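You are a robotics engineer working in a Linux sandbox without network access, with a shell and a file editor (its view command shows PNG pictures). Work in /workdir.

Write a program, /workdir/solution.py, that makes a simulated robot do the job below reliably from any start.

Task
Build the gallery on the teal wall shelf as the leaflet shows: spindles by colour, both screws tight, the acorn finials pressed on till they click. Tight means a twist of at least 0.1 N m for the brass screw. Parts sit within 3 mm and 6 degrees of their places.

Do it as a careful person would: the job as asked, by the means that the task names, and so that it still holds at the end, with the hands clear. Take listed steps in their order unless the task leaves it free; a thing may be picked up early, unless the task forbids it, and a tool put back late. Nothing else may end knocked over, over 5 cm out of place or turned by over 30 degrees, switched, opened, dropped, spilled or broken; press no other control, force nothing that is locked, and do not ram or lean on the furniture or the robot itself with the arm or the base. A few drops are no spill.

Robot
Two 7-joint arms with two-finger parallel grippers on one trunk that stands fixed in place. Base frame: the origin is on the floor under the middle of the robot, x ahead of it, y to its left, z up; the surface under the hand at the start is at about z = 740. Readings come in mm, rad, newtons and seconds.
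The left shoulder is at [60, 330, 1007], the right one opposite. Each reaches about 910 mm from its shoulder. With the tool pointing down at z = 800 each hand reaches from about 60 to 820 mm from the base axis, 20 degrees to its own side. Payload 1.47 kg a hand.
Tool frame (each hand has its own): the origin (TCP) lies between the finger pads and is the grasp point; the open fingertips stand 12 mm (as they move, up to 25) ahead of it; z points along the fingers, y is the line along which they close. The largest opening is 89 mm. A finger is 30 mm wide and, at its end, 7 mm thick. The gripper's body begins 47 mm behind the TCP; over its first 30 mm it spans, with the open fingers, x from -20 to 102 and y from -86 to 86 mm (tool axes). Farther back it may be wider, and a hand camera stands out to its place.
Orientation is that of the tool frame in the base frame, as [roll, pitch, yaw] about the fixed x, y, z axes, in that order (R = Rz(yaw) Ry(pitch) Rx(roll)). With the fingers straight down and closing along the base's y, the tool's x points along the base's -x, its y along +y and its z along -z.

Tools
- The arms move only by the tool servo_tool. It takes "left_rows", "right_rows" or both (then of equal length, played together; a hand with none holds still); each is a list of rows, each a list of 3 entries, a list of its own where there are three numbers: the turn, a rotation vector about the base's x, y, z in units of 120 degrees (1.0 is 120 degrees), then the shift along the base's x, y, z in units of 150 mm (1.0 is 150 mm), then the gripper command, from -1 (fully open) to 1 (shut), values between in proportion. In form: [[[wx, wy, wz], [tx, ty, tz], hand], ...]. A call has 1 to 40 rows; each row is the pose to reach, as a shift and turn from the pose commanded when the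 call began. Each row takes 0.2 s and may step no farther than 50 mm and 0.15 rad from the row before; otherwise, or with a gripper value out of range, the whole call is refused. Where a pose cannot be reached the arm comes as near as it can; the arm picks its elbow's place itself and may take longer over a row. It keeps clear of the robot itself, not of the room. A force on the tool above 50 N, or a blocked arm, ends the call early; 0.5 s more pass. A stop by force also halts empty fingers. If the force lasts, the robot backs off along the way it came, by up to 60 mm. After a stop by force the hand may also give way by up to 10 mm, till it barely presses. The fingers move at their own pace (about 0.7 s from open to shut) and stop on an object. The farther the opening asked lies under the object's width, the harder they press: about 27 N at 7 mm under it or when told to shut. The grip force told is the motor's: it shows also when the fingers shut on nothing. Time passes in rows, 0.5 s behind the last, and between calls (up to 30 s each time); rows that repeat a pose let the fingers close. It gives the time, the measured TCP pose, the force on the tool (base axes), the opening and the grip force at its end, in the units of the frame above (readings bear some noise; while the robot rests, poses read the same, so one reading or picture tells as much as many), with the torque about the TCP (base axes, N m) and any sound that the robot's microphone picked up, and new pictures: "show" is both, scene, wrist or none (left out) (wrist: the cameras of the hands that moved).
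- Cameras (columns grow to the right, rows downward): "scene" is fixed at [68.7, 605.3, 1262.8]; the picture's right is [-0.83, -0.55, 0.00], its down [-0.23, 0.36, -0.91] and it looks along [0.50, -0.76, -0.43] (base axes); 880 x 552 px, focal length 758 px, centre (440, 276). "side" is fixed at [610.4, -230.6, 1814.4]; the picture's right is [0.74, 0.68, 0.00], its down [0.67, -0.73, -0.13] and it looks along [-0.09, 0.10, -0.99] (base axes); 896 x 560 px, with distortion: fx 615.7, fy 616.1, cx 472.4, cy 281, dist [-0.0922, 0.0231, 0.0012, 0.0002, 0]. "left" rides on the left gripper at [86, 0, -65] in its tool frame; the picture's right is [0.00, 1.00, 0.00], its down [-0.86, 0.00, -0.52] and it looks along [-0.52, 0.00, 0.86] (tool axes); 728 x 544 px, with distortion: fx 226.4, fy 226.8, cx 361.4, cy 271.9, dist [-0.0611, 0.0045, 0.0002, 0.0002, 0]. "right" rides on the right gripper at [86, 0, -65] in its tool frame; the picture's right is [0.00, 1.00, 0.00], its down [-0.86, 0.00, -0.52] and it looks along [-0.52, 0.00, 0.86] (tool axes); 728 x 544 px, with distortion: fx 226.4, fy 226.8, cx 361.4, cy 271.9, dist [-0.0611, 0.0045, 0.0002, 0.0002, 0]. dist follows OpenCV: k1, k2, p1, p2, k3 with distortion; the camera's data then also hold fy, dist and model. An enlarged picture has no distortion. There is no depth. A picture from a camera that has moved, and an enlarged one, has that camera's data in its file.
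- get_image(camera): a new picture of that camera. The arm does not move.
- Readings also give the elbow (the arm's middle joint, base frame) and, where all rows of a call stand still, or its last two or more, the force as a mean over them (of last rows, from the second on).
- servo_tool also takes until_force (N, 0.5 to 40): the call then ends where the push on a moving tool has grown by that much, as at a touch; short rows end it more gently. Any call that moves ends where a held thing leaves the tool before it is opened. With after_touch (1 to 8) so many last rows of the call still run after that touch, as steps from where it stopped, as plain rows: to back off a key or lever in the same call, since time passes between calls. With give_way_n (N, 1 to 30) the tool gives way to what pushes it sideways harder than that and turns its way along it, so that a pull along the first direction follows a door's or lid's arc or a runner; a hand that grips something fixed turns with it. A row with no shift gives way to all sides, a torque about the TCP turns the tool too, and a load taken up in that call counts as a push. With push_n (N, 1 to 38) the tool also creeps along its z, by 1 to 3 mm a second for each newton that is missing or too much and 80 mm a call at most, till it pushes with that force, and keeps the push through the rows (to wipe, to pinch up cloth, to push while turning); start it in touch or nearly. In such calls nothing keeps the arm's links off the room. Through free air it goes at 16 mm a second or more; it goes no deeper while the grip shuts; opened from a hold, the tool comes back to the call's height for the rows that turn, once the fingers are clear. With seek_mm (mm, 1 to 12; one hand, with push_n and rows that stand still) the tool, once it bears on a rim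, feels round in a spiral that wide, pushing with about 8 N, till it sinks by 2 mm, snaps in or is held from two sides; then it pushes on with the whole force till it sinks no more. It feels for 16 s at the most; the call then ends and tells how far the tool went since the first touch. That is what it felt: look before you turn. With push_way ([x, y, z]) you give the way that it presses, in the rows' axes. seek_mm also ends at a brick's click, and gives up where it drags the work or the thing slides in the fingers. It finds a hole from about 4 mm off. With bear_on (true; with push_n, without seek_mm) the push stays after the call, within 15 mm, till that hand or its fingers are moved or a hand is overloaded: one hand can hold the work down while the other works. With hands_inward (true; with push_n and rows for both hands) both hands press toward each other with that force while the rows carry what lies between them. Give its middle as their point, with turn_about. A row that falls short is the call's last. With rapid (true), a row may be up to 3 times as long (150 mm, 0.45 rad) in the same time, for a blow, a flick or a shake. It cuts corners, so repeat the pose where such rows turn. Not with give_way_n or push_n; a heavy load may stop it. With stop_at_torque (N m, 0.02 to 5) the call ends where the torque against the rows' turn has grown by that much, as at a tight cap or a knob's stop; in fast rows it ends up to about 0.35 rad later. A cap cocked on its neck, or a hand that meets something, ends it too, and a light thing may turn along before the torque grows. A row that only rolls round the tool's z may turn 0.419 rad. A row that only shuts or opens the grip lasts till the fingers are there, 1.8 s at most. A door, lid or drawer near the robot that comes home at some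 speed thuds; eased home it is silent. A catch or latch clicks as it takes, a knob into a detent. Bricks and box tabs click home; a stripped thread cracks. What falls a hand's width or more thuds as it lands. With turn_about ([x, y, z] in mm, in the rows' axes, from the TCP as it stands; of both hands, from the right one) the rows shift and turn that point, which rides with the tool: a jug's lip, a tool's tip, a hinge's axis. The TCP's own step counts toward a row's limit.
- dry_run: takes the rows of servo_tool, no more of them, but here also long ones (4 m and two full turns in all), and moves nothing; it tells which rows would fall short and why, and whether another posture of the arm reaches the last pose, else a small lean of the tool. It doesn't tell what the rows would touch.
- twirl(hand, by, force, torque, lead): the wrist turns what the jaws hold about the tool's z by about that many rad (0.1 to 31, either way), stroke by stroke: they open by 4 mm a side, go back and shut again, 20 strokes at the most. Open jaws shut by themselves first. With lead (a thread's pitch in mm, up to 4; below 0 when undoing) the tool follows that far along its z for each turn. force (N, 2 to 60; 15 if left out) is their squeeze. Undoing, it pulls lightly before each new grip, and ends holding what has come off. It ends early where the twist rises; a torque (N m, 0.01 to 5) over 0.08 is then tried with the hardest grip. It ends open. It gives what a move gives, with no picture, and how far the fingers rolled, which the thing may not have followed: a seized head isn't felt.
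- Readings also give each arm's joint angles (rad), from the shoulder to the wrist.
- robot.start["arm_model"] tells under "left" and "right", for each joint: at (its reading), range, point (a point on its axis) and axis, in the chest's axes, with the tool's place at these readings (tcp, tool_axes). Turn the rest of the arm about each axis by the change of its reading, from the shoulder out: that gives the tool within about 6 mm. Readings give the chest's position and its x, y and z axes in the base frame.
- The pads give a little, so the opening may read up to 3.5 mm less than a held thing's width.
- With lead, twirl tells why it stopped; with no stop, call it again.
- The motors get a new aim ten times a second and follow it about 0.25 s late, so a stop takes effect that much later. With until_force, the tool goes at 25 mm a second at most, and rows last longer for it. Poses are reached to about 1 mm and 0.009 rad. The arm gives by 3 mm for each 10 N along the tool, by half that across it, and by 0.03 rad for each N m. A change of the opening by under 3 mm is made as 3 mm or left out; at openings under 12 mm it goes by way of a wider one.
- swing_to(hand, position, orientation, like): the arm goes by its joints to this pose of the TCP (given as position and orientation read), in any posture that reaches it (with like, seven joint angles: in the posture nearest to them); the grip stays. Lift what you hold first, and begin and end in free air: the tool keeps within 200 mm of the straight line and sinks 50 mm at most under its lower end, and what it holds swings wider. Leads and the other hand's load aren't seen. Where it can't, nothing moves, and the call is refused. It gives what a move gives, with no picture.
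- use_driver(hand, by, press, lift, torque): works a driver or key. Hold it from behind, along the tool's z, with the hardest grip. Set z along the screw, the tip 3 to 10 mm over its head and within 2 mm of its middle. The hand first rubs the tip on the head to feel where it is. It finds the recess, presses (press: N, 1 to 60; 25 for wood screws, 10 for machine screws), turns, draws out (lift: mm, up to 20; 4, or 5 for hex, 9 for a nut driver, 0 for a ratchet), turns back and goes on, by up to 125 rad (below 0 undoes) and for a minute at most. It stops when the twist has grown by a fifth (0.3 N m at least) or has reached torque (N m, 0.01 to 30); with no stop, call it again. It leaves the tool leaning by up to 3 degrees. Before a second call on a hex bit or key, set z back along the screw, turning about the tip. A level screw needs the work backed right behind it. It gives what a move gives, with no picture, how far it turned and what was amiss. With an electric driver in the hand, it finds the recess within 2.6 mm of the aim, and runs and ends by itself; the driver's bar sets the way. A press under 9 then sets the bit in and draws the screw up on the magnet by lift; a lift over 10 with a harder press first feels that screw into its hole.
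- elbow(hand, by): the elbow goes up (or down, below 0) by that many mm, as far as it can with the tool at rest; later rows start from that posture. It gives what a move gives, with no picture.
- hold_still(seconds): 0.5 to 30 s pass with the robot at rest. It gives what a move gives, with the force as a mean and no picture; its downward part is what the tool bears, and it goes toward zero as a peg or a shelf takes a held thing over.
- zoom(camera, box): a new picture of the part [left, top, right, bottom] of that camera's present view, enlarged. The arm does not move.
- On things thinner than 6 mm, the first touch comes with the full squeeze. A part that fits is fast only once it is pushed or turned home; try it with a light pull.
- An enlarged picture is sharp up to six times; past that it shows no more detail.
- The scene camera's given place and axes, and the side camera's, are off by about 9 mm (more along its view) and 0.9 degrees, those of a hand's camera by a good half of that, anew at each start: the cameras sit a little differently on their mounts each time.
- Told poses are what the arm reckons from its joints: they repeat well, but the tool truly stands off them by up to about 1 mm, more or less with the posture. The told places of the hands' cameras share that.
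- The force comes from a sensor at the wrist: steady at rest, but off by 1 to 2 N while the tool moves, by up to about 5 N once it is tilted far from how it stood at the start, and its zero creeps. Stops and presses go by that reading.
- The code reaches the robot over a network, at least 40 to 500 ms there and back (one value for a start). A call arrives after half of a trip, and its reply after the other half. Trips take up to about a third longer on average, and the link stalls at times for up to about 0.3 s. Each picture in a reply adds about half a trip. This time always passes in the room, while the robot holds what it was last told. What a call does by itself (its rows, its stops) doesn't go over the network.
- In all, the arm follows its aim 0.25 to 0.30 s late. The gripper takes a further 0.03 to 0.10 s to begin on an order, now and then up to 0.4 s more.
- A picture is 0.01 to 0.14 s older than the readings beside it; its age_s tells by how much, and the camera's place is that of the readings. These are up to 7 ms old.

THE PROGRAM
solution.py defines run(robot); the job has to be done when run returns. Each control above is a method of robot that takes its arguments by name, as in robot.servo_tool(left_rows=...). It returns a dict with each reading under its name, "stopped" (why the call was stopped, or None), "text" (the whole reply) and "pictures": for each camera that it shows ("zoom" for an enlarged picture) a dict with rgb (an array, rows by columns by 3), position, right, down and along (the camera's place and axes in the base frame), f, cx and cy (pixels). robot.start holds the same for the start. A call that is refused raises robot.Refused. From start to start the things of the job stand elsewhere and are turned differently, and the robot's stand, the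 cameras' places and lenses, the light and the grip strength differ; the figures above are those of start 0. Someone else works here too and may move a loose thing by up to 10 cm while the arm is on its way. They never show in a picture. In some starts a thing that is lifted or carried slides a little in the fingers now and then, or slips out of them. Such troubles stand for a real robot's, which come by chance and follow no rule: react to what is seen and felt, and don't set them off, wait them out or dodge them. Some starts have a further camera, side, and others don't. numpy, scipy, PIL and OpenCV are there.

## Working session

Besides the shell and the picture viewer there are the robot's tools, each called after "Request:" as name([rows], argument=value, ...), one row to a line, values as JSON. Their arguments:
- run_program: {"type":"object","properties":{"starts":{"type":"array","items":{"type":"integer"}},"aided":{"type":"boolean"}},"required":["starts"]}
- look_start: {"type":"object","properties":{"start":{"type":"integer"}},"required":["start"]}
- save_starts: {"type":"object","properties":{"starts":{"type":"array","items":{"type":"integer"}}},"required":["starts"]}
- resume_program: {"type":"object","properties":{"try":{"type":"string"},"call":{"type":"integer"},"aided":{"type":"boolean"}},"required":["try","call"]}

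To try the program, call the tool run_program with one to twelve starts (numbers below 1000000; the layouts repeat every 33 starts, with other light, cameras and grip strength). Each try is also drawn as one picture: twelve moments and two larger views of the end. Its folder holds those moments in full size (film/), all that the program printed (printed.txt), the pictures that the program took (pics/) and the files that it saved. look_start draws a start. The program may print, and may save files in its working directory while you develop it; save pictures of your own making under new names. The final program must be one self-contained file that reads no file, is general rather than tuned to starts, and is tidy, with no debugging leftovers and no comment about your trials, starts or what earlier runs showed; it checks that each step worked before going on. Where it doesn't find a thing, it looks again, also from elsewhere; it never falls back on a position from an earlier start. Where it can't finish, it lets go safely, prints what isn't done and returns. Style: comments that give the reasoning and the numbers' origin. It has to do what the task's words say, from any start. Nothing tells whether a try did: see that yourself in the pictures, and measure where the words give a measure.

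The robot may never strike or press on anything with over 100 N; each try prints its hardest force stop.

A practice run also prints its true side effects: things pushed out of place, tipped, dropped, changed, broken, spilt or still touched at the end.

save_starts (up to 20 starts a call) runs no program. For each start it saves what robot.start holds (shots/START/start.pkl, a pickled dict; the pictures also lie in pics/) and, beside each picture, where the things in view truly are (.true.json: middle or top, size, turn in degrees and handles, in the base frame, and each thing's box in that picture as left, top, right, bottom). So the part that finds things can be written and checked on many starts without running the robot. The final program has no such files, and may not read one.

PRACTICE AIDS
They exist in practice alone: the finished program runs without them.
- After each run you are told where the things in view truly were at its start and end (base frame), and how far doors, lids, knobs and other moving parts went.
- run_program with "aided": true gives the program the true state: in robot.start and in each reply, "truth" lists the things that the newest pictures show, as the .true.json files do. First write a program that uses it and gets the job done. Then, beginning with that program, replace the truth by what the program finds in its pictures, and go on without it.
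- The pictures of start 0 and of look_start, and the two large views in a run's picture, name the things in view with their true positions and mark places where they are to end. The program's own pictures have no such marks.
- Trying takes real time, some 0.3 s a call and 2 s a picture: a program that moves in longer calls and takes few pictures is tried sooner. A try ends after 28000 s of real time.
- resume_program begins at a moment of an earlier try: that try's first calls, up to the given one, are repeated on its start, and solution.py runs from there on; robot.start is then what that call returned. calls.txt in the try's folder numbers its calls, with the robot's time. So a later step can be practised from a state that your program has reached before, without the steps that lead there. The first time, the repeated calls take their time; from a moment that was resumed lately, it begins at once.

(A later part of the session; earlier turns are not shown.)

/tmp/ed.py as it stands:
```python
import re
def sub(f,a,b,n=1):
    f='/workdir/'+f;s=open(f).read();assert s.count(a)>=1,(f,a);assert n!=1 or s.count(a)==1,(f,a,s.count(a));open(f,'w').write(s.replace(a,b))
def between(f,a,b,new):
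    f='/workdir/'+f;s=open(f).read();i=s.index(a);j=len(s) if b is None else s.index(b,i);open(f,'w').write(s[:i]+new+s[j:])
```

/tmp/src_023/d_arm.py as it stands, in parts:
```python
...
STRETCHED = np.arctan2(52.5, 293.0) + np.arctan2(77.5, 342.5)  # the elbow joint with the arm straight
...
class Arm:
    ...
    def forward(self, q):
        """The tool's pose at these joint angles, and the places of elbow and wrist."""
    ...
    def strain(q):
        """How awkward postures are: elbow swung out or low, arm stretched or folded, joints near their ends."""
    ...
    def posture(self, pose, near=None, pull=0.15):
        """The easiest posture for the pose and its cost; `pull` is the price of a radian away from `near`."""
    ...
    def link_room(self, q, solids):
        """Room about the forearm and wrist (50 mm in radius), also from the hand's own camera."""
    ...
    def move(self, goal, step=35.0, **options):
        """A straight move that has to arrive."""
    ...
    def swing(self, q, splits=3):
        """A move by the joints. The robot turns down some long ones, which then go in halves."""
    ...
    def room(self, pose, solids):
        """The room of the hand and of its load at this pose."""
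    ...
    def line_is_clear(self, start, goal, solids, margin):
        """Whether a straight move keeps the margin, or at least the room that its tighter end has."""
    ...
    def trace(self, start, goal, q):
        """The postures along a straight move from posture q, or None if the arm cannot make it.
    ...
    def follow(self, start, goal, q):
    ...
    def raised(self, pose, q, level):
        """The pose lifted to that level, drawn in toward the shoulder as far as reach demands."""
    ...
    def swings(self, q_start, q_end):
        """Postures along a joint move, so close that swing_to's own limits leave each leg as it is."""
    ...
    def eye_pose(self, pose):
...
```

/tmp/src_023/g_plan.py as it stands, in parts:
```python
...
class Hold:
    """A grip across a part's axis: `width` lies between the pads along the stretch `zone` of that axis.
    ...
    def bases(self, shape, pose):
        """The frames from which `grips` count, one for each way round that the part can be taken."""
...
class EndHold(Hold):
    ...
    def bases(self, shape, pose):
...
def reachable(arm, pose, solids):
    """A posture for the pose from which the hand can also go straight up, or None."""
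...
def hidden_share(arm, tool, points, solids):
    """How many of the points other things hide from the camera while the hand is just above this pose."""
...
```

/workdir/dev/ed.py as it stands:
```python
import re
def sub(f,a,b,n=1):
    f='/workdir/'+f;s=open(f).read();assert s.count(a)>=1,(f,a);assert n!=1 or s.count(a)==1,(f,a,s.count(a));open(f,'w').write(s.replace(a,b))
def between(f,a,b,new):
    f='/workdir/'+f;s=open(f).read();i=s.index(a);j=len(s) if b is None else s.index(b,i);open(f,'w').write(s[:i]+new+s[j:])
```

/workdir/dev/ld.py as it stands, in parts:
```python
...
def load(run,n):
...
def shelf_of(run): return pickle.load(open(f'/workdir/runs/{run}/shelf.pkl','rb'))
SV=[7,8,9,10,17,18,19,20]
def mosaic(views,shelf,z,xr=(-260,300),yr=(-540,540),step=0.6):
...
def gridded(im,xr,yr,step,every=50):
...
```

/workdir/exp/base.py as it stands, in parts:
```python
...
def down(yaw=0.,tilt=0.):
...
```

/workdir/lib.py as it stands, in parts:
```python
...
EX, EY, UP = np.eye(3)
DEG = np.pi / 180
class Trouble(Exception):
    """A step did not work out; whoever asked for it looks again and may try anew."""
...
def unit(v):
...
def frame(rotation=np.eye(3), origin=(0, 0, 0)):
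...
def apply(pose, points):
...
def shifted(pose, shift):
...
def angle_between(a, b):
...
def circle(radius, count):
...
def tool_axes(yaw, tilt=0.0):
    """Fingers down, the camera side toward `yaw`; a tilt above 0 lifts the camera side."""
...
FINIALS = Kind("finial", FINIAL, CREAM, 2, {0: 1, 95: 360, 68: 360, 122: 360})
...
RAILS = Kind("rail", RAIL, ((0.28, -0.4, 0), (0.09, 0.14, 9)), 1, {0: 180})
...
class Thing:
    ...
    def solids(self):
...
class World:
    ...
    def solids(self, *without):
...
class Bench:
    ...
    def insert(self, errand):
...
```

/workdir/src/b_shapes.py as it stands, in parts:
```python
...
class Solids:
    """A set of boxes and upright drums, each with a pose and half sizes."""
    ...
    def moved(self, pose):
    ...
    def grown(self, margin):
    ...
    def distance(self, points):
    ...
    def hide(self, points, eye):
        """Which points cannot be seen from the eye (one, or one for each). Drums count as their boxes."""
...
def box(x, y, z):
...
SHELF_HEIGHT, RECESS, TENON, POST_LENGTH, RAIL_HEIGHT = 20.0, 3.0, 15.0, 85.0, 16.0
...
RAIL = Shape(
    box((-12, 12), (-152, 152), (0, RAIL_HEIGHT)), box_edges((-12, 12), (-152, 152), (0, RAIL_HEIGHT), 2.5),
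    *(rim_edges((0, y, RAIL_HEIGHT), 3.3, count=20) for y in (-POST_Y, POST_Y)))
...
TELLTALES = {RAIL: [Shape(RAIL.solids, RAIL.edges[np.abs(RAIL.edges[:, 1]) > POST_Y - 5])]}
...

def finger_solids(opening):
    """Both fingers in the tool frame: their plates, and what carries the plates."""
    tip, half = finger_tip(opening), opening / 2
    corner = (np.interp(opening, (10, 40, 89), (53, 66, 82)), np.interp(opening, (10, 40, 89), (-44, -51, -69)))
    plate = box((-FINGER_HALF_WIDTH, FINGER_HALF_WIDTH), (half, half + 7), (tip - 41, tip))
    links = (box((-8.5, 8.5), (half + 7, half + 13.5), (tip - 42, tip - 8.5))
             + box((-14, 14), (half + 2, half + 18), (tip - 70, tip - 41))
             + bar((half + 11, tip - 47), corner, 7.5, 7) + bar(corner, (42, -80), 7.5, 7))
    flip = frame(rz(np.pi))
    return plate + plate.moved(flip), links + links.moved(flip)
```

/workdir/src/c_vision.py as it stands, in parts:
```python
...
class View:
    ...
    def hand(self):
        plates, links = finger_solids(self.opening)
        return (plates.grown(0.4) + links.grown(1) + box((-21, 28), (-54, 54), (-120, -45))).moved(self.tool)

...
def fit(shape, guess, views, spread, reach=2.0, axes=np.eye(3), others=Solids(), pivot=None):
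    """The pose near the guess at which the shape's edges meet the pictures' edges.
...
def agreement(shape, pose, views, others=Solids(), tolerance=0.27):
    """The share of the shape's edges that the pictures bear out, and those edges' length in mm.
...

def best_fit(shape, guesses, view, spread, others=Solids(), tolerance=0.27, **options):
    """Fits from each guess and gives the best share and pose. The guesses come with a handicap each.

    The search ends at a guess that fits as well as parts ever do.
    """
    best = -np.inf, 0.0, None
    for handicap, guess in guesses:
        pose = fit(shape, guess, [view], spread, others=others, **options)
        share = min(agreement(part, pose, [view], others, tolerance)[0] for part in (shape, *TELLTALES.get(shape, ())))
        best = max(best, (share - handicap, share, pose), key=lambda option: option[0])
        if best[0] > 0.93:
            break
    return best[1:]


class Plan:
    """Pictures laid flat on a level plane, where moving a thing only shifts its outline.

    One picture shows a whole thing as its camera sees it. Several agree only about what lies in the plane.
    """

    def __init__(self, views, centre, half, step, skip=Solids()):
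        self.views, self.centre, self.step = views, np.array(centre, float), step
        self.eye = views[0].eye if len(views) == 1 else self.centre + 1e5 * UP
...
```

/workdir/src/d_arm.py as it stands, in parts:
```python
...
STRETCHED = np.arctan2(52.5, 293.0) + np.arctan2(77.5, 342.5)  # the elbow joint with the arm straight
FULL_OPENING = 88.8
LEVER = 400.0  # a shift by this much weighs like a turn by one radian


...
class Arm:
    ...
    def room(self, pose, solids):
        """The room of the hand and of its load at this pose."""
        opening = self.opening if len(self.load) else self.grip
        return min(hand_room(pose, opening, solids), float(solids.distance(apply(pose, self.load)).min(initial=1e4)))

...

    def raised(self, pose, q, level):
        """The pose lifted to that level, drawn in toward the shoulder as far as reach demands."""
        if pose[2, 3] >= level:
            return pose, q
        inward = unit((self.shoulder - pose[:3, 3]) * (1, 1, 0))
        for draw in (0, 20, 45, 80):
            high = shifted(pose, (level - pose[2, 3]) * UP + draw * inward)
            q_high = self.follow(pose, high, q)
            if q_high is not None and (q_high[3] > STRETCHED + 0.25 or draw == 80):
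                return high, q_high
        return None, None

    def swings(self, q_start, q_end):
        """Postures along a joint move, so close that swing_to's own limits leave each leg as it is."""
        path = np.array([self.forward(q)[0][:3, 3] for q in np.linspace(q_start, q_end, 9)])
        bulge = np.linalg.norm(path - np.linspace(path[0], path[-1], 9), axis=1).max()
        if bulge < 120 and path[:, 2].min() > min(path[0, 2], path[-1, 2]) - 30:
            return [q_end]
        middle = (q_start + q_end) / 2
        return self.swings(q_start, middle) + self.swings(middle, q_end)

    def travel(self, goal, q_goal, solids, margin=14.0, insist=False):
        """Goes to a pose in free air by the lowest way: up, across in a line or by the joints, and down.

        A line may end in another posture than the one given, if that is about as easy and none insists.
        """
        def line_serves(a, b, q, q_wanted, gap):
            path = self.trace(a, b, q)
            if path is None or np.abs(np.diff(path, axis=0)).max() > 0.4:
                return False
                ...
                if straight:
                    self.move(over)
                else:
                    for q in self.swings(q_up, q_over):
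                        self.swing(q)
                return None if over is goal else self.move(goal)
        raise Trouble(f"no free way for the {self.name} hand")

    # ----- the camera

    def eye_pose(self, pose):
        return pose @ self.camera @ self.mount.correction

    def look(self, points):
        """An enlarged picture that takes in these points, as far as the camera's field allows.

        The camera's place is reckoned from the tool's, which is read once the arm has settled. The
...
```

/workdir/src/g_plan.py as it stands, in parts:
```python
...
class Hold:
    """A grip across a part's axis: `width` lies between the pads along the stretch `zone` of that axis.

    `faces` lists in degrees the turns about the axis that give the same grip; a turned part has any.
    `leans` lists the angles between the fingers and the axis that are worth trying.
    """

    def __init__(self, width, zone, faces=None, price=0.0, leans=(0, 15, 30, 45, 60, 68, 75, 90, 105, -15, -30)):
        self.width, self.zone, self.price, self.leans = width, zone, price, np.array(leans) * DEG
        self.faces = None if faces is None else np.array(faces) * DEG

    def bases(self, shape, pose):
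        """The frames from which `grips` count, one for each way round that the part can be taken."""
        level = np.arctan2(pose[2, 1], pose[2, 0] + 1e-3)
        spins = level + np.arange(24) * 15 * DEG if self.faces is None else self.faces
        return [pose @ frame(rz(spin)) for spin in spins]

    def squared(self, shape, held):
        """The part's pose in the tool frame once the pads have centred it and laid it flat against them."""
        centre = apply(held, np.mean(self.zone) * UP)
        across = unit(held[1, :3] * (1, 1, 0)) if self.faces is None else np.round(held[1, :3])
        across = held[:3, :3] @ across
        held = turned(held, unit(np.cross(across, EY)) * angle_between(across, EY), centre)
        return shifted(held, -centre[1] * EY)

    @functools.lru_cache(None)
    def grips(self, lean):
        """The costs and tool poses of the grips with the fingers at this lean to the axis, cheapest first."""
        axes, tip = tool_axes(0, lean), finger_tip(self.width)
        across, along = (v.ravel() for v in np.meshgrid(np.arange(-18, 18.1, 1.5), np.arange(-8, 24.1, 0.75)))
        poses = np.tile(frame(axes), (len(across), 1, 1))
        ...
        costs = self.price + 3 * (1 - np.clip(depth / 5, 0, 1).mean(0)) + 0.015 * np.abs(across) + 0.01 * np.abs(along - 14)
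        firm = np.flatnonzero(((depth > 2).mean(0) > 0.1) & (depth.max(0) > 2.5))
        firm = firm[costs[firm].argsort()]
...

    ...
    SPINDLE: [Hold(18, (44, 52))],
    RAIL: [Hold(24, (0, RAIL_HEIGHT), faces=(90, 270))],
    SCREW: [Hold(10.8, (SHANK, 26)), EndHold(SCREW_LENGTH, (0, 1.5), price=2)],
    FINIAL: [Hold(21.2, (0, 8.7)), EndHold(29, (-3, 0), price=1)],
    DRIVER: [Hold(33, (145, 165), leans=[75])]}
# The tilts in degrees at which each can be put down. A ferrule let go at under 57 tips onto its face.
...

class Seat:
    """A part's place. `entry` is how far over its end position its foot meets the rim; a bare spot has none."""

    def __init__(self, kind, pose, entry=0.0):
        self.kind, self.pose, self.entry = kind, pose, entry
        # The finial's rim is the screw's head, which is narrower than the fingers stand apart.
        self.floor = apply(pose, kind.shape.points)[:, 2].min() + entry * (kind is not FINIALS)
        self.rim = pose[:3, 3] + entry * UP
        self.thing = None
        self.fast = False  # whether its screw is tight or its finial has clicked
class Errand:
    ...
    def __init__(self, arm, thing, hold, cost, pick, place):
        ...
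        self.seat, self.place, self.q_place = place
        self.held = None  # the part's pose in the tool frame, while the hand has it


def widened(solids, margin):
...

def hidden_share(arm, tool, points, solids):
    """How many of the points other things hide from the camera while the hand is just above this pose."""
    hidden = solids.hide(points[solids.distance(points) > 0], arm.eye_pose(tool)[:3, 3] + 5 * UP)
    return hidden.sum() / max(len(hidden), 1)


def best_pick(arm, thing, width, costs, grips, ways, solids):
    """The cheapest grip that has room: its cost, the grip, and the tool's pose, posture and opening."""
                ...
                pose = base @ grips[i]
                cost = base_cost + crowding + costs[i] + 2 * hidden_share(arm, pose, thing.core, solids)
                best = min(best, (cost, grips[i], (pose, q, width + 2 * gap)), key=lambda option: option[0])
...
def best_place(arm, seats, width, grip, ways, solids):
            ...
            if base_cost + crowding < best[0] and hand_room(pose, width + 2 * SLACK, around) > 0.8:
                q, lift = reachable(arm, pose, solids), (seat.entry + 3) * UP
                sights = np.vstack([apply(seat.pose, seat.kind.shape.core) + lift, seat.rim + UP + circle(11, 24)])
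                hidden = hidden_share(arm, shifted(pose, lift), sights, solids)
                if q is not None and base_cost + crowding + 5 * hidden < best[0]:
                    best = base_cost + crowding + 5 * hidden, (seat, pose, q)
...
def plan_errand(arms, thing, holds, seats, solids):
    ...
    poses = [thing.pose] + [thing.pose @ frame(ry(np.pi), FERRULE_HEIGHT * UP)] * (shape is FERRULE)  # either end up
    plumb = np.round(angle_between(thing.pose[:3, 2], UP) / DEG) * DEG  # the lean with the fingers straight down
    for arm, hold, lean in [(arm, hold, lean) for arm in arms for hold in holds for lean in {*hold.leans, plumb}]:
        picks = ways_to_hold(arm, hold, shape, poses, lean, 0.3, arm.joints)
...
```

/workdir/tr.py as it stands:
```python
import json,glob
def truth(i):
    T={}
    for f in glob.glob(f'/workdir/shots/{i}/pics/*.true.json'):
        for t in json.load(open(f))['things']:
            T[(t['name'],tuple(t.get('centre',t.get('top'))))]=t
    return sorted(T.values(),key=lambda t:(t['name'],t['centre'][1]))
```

```bash
cd /workdir/dev; cat /tmp/obs.txt /tmp/obs.err; python3 - <<'E'
from ed import *
# ---- vision
between('src/c_vision.py','def best_fit','class Plan:','''def best_fit(shape, guesses, view, spread, others=Solids(), tolerance=0.27, **options):
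    """Fits from each guess and gives the best share and pose. Each guess comes with a handicap on its share."""
    best = -np.inf, 0.0, None
    for handicap, guess in sorted(guesses, key=lambda option: option[0]):
        if best[0] > 0.99 - handicap:
            break
        pose = fit(shape, guess, [view], spread, others=others, **options)
        share = min(agreement(part, pose, [view], others, tolerance)[0] for part in (shape, *TELLTALES.get(shape, ())))
        best = max(best, (share - handicap, share, pose), key=lambda option: option[0])
    return best[1:]


''')
sub('src/c_vision.py',"box((-21, 28), (-54, 54), (-120, -45))).moved","PALM).moved")
sub('src/b_shapes.py','''

def finger_solids''','''PALM = box((-21, 28), (-54, 54), (-120, -45))  # what hides things from the hand's own camera


def finger_solids''')
# ---- arm
f='src/d_arm.py'
sub(f,'''FULL_OPENING = 88.8
''','''FULL_OPENING = 88.8
TRUNK = box((-200, 130), (-270, 270), (0, 1100))
''')
sub(f,'''        opening = self.opening if len(self.load) else self.grip
''','''        opening, solids = self.opening if len(self.load) else self.grip, solids + TRUNK
''')
between(f,'    def raised(','    def swings(','''    def raised(self, pose, q, level):
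        """The pose lifted to that level or as near as a straight move gets, drawn in as far as reach demands."""
        inward = unit((self.shoulder - pose[:3, 3]) * (1, 1, 0))
        for lift, draw in itertools.product(np.arange(level - pose[2, 3], 0, -30), (0, 20, 45, 80)):
            high = shifted(pose, lift * UP + draw * inward)
            q_high = self.follow(pose, high, q)
            if q_high is not None and (q_high[3] > STRETCHED + 0.25 or draw == 80):
                return high, q_high
        return pose, q

''')
between(f,'    def travel(','    # ----- the camera','''    def detours(self, q_start, q_end):
        """Easy postures high over the way between two others, the least roundabout first."""
        a, b = (self.forward(q)[0][:3, 3] for q in (q_start, q_end))
        found = []
        for share, yaw in itertools.product((0, 0.5, 1), np.arange(8) * 45 * DEG):
            place = np.r_[(0.7 * (a + share * (b - a)) + 0.3 * (self.shoulder + 350 * EX))[:2], 1020]
            found.append(self.posture(frame(tool_axes(yaw), place), (q_start + q_end) / 2, pull=0.5)[0])
        return sorted((q for q in found if q is not None),
                      key=lambda q: np.linalg.norm(q - q_start) + np.linalg.norm(q - q_end))

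    def travel(self, goal, q_goal, solids, margin=14.0, insist=False):
        """Goes to a pose in free air by the lowest way: up, across in a line or by the joints, and down.

        A line may end in another posture than the one given, if that is about as easy and none insists.
        """
        def line_serves(a, b, q, q_wanted):
            path = self.trace(a, b, q)
            if path is None or np.abs(np.diff(path, axis=0)).max() > 0.4:
                return False
            easy = not insist and self.strain(path[-1])[0] < self.strain(q_wanted)[0] + 0.5
            return ((easy or np.abs(path[-1] - q_wanted).max() < 0.25)
                    and all(self.link_room(q, solids) > 0 for q in path[1:]) and self.line_is_clear(a, b, solids, margin))

        def swing_serves(a, b):
            return all(self.room(self.forward(q)[0], solids) > margin and self.link_room(q, solids) > 0
                       for q in np.linspace(a, b, int(np.abs(b - a).max() / 0.05) + 3))

        def ways():
            """Each way's high start and high end, and the postures to swing through between them."""
            ends = []
            for level in min(start[2, 3], goal[2, 3]) + np.array([0, 25, 50, 80, 110, 150, 200, 260]):
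                (up, q_up), (over, q_over) = self.raised(start, q_start, level), self.raised(goal, q_goal, level)
                if (min(self.room(up, solids), self.room(over, solids)) >= margin
                        and self.line_is_clear(start, up, solids, 4) and self.line_is_clear(over, goal, solids, 4)):
                    ends.append((up, q_up, over, q_over))
                    if line_serves(up, over, q_up, q_over):
                        yield up, over, []
                    if swing_serves(q_up, q_over):
                        yield up, over, self.swings(q_up, q_over)
            for up, q_up, over, q_over in ends[::-2]:
                for via in self.detours(q_up, q_over):
                    if swing_serves(q_up, via) and swing_serves(via, q_over):
                        yield up, over, self.swings(q_up, via) + self.swings(via, q_over)
            raise Trouble(f"no free way for the {self.name} hand")

        start, q_start = self.aimed, self.joints
        if np.linalg.norm(goal[:3, 3] - start[:3, 3]) < 200 and line_serves(start, goal, q_start, q_goal):
            return self.move(goal)
        up, over, postures = next(ways())
        if up is not start:
            self.move(up)
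        for q in postures:
            self.swing(q)
        if not postures:
            self.move(over)
        if over is not goal:
            self.move(goal)

''')
# ---- planner
f='src/g_plan.py'
between(f,'''    `faces` lists in degrees''','    def bases(self, shape, pose):','''    `faces` lists in degrees the turns about the axis that give the same grip; a turned part has any.
    `leans` lists the angles between the fingers and the axis, if only some will do, and `depth` says
    how far within the pads' edges the axis has to get.
    """

    def __init__(self, width, zone, faces=None, price=0.0, leans=None, depth=2.5):
        self.width, self.zone, self.price, self.only_leans, self.depth = width, zone, price, leans, depth
        self.faces = None if faces is None else np.array(faces) * DEG

    def leans(self, pose):
        """The leans that are worth trying on a part at this pose; one of them has the fingers straight down."""
        plumb = round(angle_between(pose[:3, 2], UP) / DEG)
        return np.unique(self.only_leans or (-30, -15, 0, 15, 30, 45, 60, 68, 75, 90, 105, plumb)) * DEG

''')
sub(f,"(depth.max(0) > 2.5))","(depth.max(0) > self.depth))")
sub(f,'''RAIL: [Hold(24, (0, RAIL_HEIGHT), faces=(90, 270))],''','''RAIL: [Hold(24, (0, RAIL_HEIGHT), faces=(90, 270), leans=(30, 38))],  # only so does the camera see an end''')
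sub(f,"DRIVER: [Hold(33, (145, 165), leans=[75])]}","DRIVER: [Hold(33, (145, 165), leans=(68, 75), depth=8)]}  # the palm must not hide its tip")
between(f,'class Seat:','        self.rim =','''class Seat:
    """A part's place. `entry` is how far over its end position its foot meets the rim; a bare spot has none."""

    def __init__(self, kind, pose, entry=0.0, gap=16.0):
        self.kind, self.pose, self.entry = kind, pose, entry
        self.hover = (entry + gap) * UP  # from where the camera sees foot and rim apart
        # The screw heads and spindle tops that finials and rail go over are narrower than the grip.
        self.floor = apply(pose, kind.shape.points)[:, 2].min() + entry * (kind not in (FINIALS, RAILS))
''')
sub(f,'''        self.held = None  # the part's pose in the tool frame, while the hand has it
''','''        self.held = None  # the part's pose in the tool frame, while the hand has it
        self.measured = False  # whether that has been seen, and not just reckoned
''')
between(f,'def hidden_share','def best_pick','''def hidden_share(arm, tool, points, solids):
    """How many of the points the solids or the palm hide from the camera while the hand is at this pose."""
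    hidden = (solids + PALM.grown(4).moved(tool)).hide(points[solids.distance(points) > 0], arm.eye_pose(tool)[:3, 3])
    return hidden.sum() / max(len(hidden), 1)


''')
sub(f,"2 * hidden_share(arm, pose, thing.core, solids)","2 * hidden_share(arm, shifted(pose, 25 * UP), thing.core, solids)")
between(f,'''                q, lift = reachable''','''                if q is not None and base_cost''','''                q, shape = reachable(arm, pose, solids), seat.kind.shape
                tool, part = shifted(pose, seat.hover), shifted(seat.pose, seat.hover)
                rim = seat.rim + UP + np.vstack([circle(4, 12), circle(11, 12)])
                hidden = (hidden_share(arm, tool, apply(part, shape.core), solids)
                          + hidden_share(arm, tool, rim, solids + shape.solids.moved(part)) * (shape is not RAIL))
''')
sub(f,"5 * hidden","3 * hidden",2)
sub(f,'''    plumb = np.round(angle_between(thing.pose[:3, 2], UP) / DEG) * DEG  # the lean with the fingers straight down
''','')
sub(f,"for lean in {*hold.leans, plumb}]:","for lean in hold.leans(thing.pose)]:")
E
cd ..; python3 build.py dev/hooks.py dev/main.py; cd dev; timeout 560 python3 t_plan.py 0 1 2 7 8 9 10 11 12 14 15 18 | cut -c1-120
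```

```text
start 0 [ 555.98 -129.07  769.06]
  screw          [  51. -212.  -16.] tilt  83 RELAY r 6.0 Hold yaw  163 tilt   -0 open 22.8 -> [-84. 125. -17.] yaw  180
  finial         [  29. -389.  -10.] tilt  95 r 5.5 yaw  -72 tilt   -5 open 33.2 -> -135.0 yaw   75 tilt   90 [-0.34  0.
  finial         [ -26. -424.  -19.] tilt  95 r 6.2 yaw   91 tilt   -5 open 29.2 -> 135.0 yaw  -45 tilt   90 [-0.43  0.4
  time 33
start 1 [707.41  24.02 769.7 ]
  ferrule        [140. -84. -13.] tilt   0 NO PLAN
  ferrule        [   4. -395.  -13.] tilt   0 r 4.6 yaw  173 tilt  -30 open 34 -> 88.0 yaw -120 tilt  -30 [-0.13  0.65  
  finial         [  74. -292.  -10.] tilt  95 RELAY r 6.3 Hold yaw  -17 tilt   10 open 33.2 -> [-160.  -32.   -9.] yaw  
      then l 5.6 yaw   30 tilt   -5 open 33.2 -> 135.0 yaw   30 tilt   90 [ 0.57  0.7  -0.02  1.6   0.12  0.88  1.  ] [ 
  finial         [ -48. -382.  -10.] tilt  95 r 5.6 yaw  157 tilt   -5 open 33.2 -> -135.0 yaw   60 tilt   90 [-0.1   0.
  time 30
start 2 [658.36  24.22 769.24]
  ferrule        [-203.  -47.  -18.] tilt  90 RELAY r 5.9 Hold yaw   -7 tilt   60 open 34 -> [-144.  -73.  -14.] yaw   3
  screw          [ -27. -181.  -16.] tilt  83 RELAY r 6.9 Hold yaw  -78 tilt  -38 open 22.8 -> [-141.  -14.  -17.] yaw -
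  finial         [ -72. -326.  -10.] tilt  95 r 5.4 yaw  114 tilt   -5 open 33.2 -> -135.0 yaw  -30 tilt   90 [ 0.14  0.
  finial         [  51. -286.  -10.] tilt  95 RELAY r 5.7 EndHold yaw  146 tilt    0 open 41 -> [-155.  -38.   -9.] yaw 
      then l 5.7 yaw   60 tilt   -5 open 33.2 -> 135.0 yaw   30 tilt   90 [0.57 0.55 0.03 1.88 0.11 0.71 1.57] [ 0.7   0
  time 33
start 7 [ 658.24 -126.4   769.48]
  ferrule        [137. -76. -13.] tilt   0 r 4.9 yaw   -2 tilt   15 open 34 -> -44.0 yaw    0 tilt   15 [ 0.22  1.05 -0.
  screw          [  63. -296.  -16.] tilt  83 RELAY r 6.5 Hold yaw -153 tilt   -0 open 18.8 -> [-148.  138.  -17.] yaw  
  finial         [ -18. -351.  -10.] tilt  95 r 5.8 yaw   80 tilt   -5 open 33.2 -> 135.0 yaw  -30 tilt   90 [-0.23  0.6
  time 25
start 8 [607.5   20.21 768.86]
  ferrule        [-202. -249.  -18.] tilt  90 RELAY r 5.9 Hold yaw -174 tilt   60 open 34 -> [-119. -173.  -14.] yaw   3
  screw          [ -41. -176.  -16.] tilt  83 RELAY r 8.8 EndHold yaw   72 tilt   45 open 39.0 -> [-116.  -14.  -17.] ya
  finial         [ -46. -391.  -10.] tilt  95 r 5.5 yaw  -87 tilt   -5 open 33.2 -> -135.0 yaw   75 tilt   90 [-0.17  0.
  finial         [   5. -418.  -19.] tilt  95 RELAY r 5.4 EndHold yaw   96 tilt    0 open 41 -> [-123.  -40.   -9.] yaw 
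      then l 5.8 yaw   90 tilt   -5 open 33.2 -> 135.0 yaw  -75 tilt   90 [0.62 0.47 0.03 2.02 0.1  0.6  2.13] [ 0.    0
  time 36
start 9 [608.11  70.5  769.93]
  screw          [ 157. -232.  -25.] tilt  83 RELAY r 7.1 EndHold yaw   -0 tilt   15 open 39.0 -> [-129.  -64.  -17.] ya
  finial         [  39. -344.  -10.] tilt  95 r 4.8 yaw  161 tilt   -5 open 33.2 -> -135.0 yaw   75 tilt   90 [ 0.1   0.
  finial         [  -2. -335.   -6.] tilt   0 r 5.2 yaw    1 tilt   30 open 33.2 -> 135.0 yaw   45 tilt   30 [ 0.3   0.4
  time 24
start 10 [658.32 -79.7  770.56]
  screw          [ -66. -172.  -16.] tilt  83 RELAY r 6.3 Hold yaw   51 tilt   22 open 22.8 -> [-160.   68.  -17.] yaw  
  finial         [   2. -306.  -10.] tilt  95 RELAY r 5.6 EndHold yaw   49 tilt    0 open 41 -> [-162.   75.   -9.] yaw 
      then r 5.5 yaw    0 tilt   -5 open 33.2 -> -135.0 yaw   60 tilt   90 [0.55 0.59 0.07 1.78 0.02 0.84 0.59] [-0.39  
  finial         [  53. -235.  -10.] tilt  95 RELAY r 5.7 EndHold yaw    1 tilt    0 open 41 -> [-162.   75.   -9.] yaw 
      then l 5.6 yaw    0 tilt   -5 open 33.2 -> 135.0 yaw  -75 tilt   90 [0.59 0.61 0.04 1.75 0.04 0.85 0.59] [ 0.01  0
  time 31
start 11 [ 608.87 -129.71  768.97]
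  post           [153. 198.  13.] tilt   0 r 4.9 yaw   75 tilt   45 open 34 -> -135.0 yaw    0 tilt   45 [ 0.34  1.15  0
  ferrule        [158. -95. -22.] tilt   0 r 4.8 yaw    3 tilt   15 open 34 -> 44.0 yaw   30 tilt   15 [ 0.15  0.92  0. 
  ferrule        [-198. -308.  -18.] tilt  90 RELAY r 6.8 Hold yaw  174 tilt   60 open 34 -> [-119.  127.  -14.] yaw   3
  screw          [  56. -254.  -16.] tilt  83 RELAY r 5.6 Hold yaw -147 tilt    0 open 22.8 -> [-134.  118.  -17.] yaw  
  finial         [ -77. -270.  -10.] tilt  95 r 5.5 yaw  123 tilt   -5 open 33.2 -> -135.0 yaw   75 tilt   90 [-0.16  0.
  finial         [  21. -391.  -10.] tilt  95 r 5.8 yaw -152 tilt   -5 open 33.2 -> 135.0 yaw  -15 tilt   90 [-0.35  0.6
  time 31
start 12 [658.88 -29.19 769.36]
  ferrule        [156. -32. -22.] tilt   0 NO PLAN
  finial         [  71. -331.  -10.] tilt  95 RELAY r 5.8 EndHold yaw    8 tilt    0 open 41 -> [-163.   24.   -9.] yaw 
      then l 5.6 yaw    0 tilt   -5 open 33.2 -> 135.0 yaw  -75 tilt   90 [0.58 0.61 0.04 1.75 0.04 0.85 0.59] [-0.24  0
  finial         [ -19. -331.  -10.] tilt  95 r 5.6 yaw   93 tilt   -5 open 33.2 -> -135.0 yaw  -30 tilt   90 [-0.    0.
  time 24
start 14 [609.96 -78.07 769.36]
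  finial         [ -65. -372.  -10.] tilt  95 r 5.6 yaw   98 tilt   -5 open 33.2 -> -135.0 yaw   75 tilt   90 [-0.15  0.
  finial         [  18. -405.  -14.] tilt  65 r 6.6 yaw  138 tilt   10 open 33.2 -> 135.0 yaw  -15 tilt   75 [-0.38  0.7
  time 27
start 15 [606.54 -26.36 768.65]
  post           [190. 239. -18.] tilt  90 RELAY l 8.3 Hold yaw   32 tilt   15 open 34 -> [-144. -139.   -9.] yaw  -60 t
  screw          [  47. -276.  -16.] tilt  83 NO PLAN
  finial         [  59. -356.  -10.] tilt  95 r 5.9 yaw -150 tilt   -5 open 33.2 -> -135.0 yaw  105 tilt   90 [-0.09  0.
  finial         [ -22. -379.  -10.] tilt  95 r 5.8 yaw   -3 tilt   -5 open 33.2 -> 135.0 yaw  -15 tilt   90 [-0.14  0.5
  time 24
start 18 [ 705.96 -128.79  768.99]
  screw          [  46. -290.  -16.] tilt  83 RELAY r 7.2 Hold yaw -170 tilt    0 open 18.8 -> [-148.  138.  -17.] yaw  
  finial         [  52. -334.   -6.] tilt   0 r 4.8 yaw  -15 tilt   15 open 33.2 -> -135.0 yaw   30 tilt   15 [-0.17  0.
  finial         [ -12. -435.  -19.] tilt  95 RELAY r 5.8 EndHold yaw  -69 tilt    0 open 41 -> [-141.  137.   -9.] yaw 
      then r 5.7 yaw -120 tilt   -5 open 33.2 -> 135.0 yaw  -15 tilt   90 [0.51 0.6  0.06 1.81 0.01 0.66 2.64] [ 0.69  0
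  time 29
```

```bash
cd /workdir/dev; cat /tmp/obs.txt /tmp/obs.err; cat > t_mo.py <<'E'
from mkworld import *
tiles=[]
for i,c in[(1,(140,-84)),(12,(156,-32)),(15,(47,-276))]:
    run=f'009_start{i}';vs=[load(run,n) for n in SV];S=shelf_of(run)
    xr=(c[0]-130,c[0]+130);yr=(c[1]-130,c[1]+130)
    tiles.append(gridded(mosaic(vs,S,-14,xr,yr,0.65),xr,yr,0.65)[:400,:400])
cv2.imwrite('/workdir/pics/m.png',np.hstack(tiles)[...,::-1])
E
python3 t_mo.py; python3 - <<'E'
import json,glob,numpy as np
sh={0:(556,-129),1:(707,24),2:(658,24),3:(608,21),4:(608,21),5:(558,-77),6:(659,73),7:(658,-126),8:(608,21),9:(608,71),10:(658,-80),11:(609,-130),12:(659,-29),13:(608,-78),14:(608,-78),15:(607,-26),18:(706,-129)}
import sys;sys.path.insert(0,'/workdir')
from tr import truth
for i in range(20):
    T=truth(i);far=[(t['name'].split()[-1],t['centre']) for t in T if t['centre'][0]>735]
    print(i,sh.get(i),far)
E
```

```text
166 views 260s
post            n  19 missed   0 <1:   0 unsure:   2 off>4: 0 | false 27 >1: 1 sure: 0
blue spindle    n  60 missed   0 <1:   0 unsure:   0 off>4: 0 | false 0 >1: 0 sure: 0
orange spindle  n  52 missed   1 <1:   0 unsure:   0 off>4: 0 | false 0 >1: 0 sure: 0
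yellow spindle  n  25 missed   1 <1:   0 unsure:   0 off>4: 0 | false 4 >1: 0 sure: 0
ferrule         n  70 missed   1 <1:   0 unsure:   0 off>4: 0 | false 113 >1: 33 sure: 0
finial          n  49 missed   0 <1:   0 unsure:   0 off>4: 0 | false 60 >1: 56 sure: 48
screw           n  56 missed   6 <1:   9 unsure:  29 off>4: 3 | false 6 >1: 0 sure: 0
2 21 ferrule [454. -25. 750.] finial 0.5 [  0.7  126.94   0.11]
6 86 yellow spindle [558. 429. 821.] None 0 
8 21 orange spindle [515. 262. 796.] None 0 
9 121 screw [ 620. -198.  762.] None 0 
9 129 screw [ 620. -198.  762.] None 0 
9 131 screw [ 620. -198.  762.] None 0 
9 137 screw [ 620. -198.  762.] None 0 
9 141 screw [ 620. -198.  762.] None 0 
9 143 screw [ 620. -198.  762.] None 0 
post [[0.87, 0.9, 0.99, 1.0], [138.04, 138.29, 138.59, 138.64], [0.2, 0.42, 0.65, 0.79]]
blue spindle [[0.96, 0.97, 0.98, 0.99], [106.83, 142.1, 157.34, 178.01], [0.28, 0.38, 0.61, 0.91]]
orange spindle [[0.97, 0.98, 0.99, 1.0], [122.35, 146.83, 161.52, 185.4], [0.55, 0.62, 0.77, 0.9]]
yellow spindle [[0.98, 0.98, 0.99, 0.99], [152.75, 155.41, 171.42, 182.4], [0.37, 0.41, 0.56, 0.63]]
ferrule [[0.88, 0.93, 0.98, 1.0], [112.92, 149.72, 168.35, 168.48], [0.47, 0.75, 0.84, 0.89]]
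finial [[0.88, 0.9, 0.92, 0.95], [118.57, 120.1, 126.62, 146.21], [0.33, 0.46, 0.6, 0.78]]
screw [[0.59, 0.61, 0.69, 0.82], [69.16, 89.37, 92.79, 96.54], [0.13, 0.44, 0.64, 0.76]]
0 (556, -129) []
1 (707, 24) [('ferrule', [847.0, -62.0, 756.0])]
2 (658, 24) []
3 (608, 21) []
4 (608, 21) []
5 (558, -77) []
6 (659, 73) []
7 (658, -126) [('ferrule', [795.0, -204.0, 756.0])]
8 (608, 21) []
9 (608, 71) [('screw', [764.0, -161.0, 744.0])]
10 (658, -80) []
11 (609, -130) [('ferrule', [766.0, -223.0, 747.0]), ('post', [761.0, 70.0, 782.0])]
12 (659, -29) [('ferrule', [814.0, -60.0, 747.0]), ('post', [773.0, 291.0, 791.0])]
13 (608, -78) []
14 (608, -78) [('post', [765.0, -125.0, 782.0])]
15 (607, -26) [('post', [802.0, 214.0, 751.0])]
16 None []
17 None []
18 (706, -129) [('screw', [755.0, -417.0, 753.0]), ('screw', [755.0, -374.0, 753.0]), ('post', [790.0, 68.0, 791.0])]
19 None []
```

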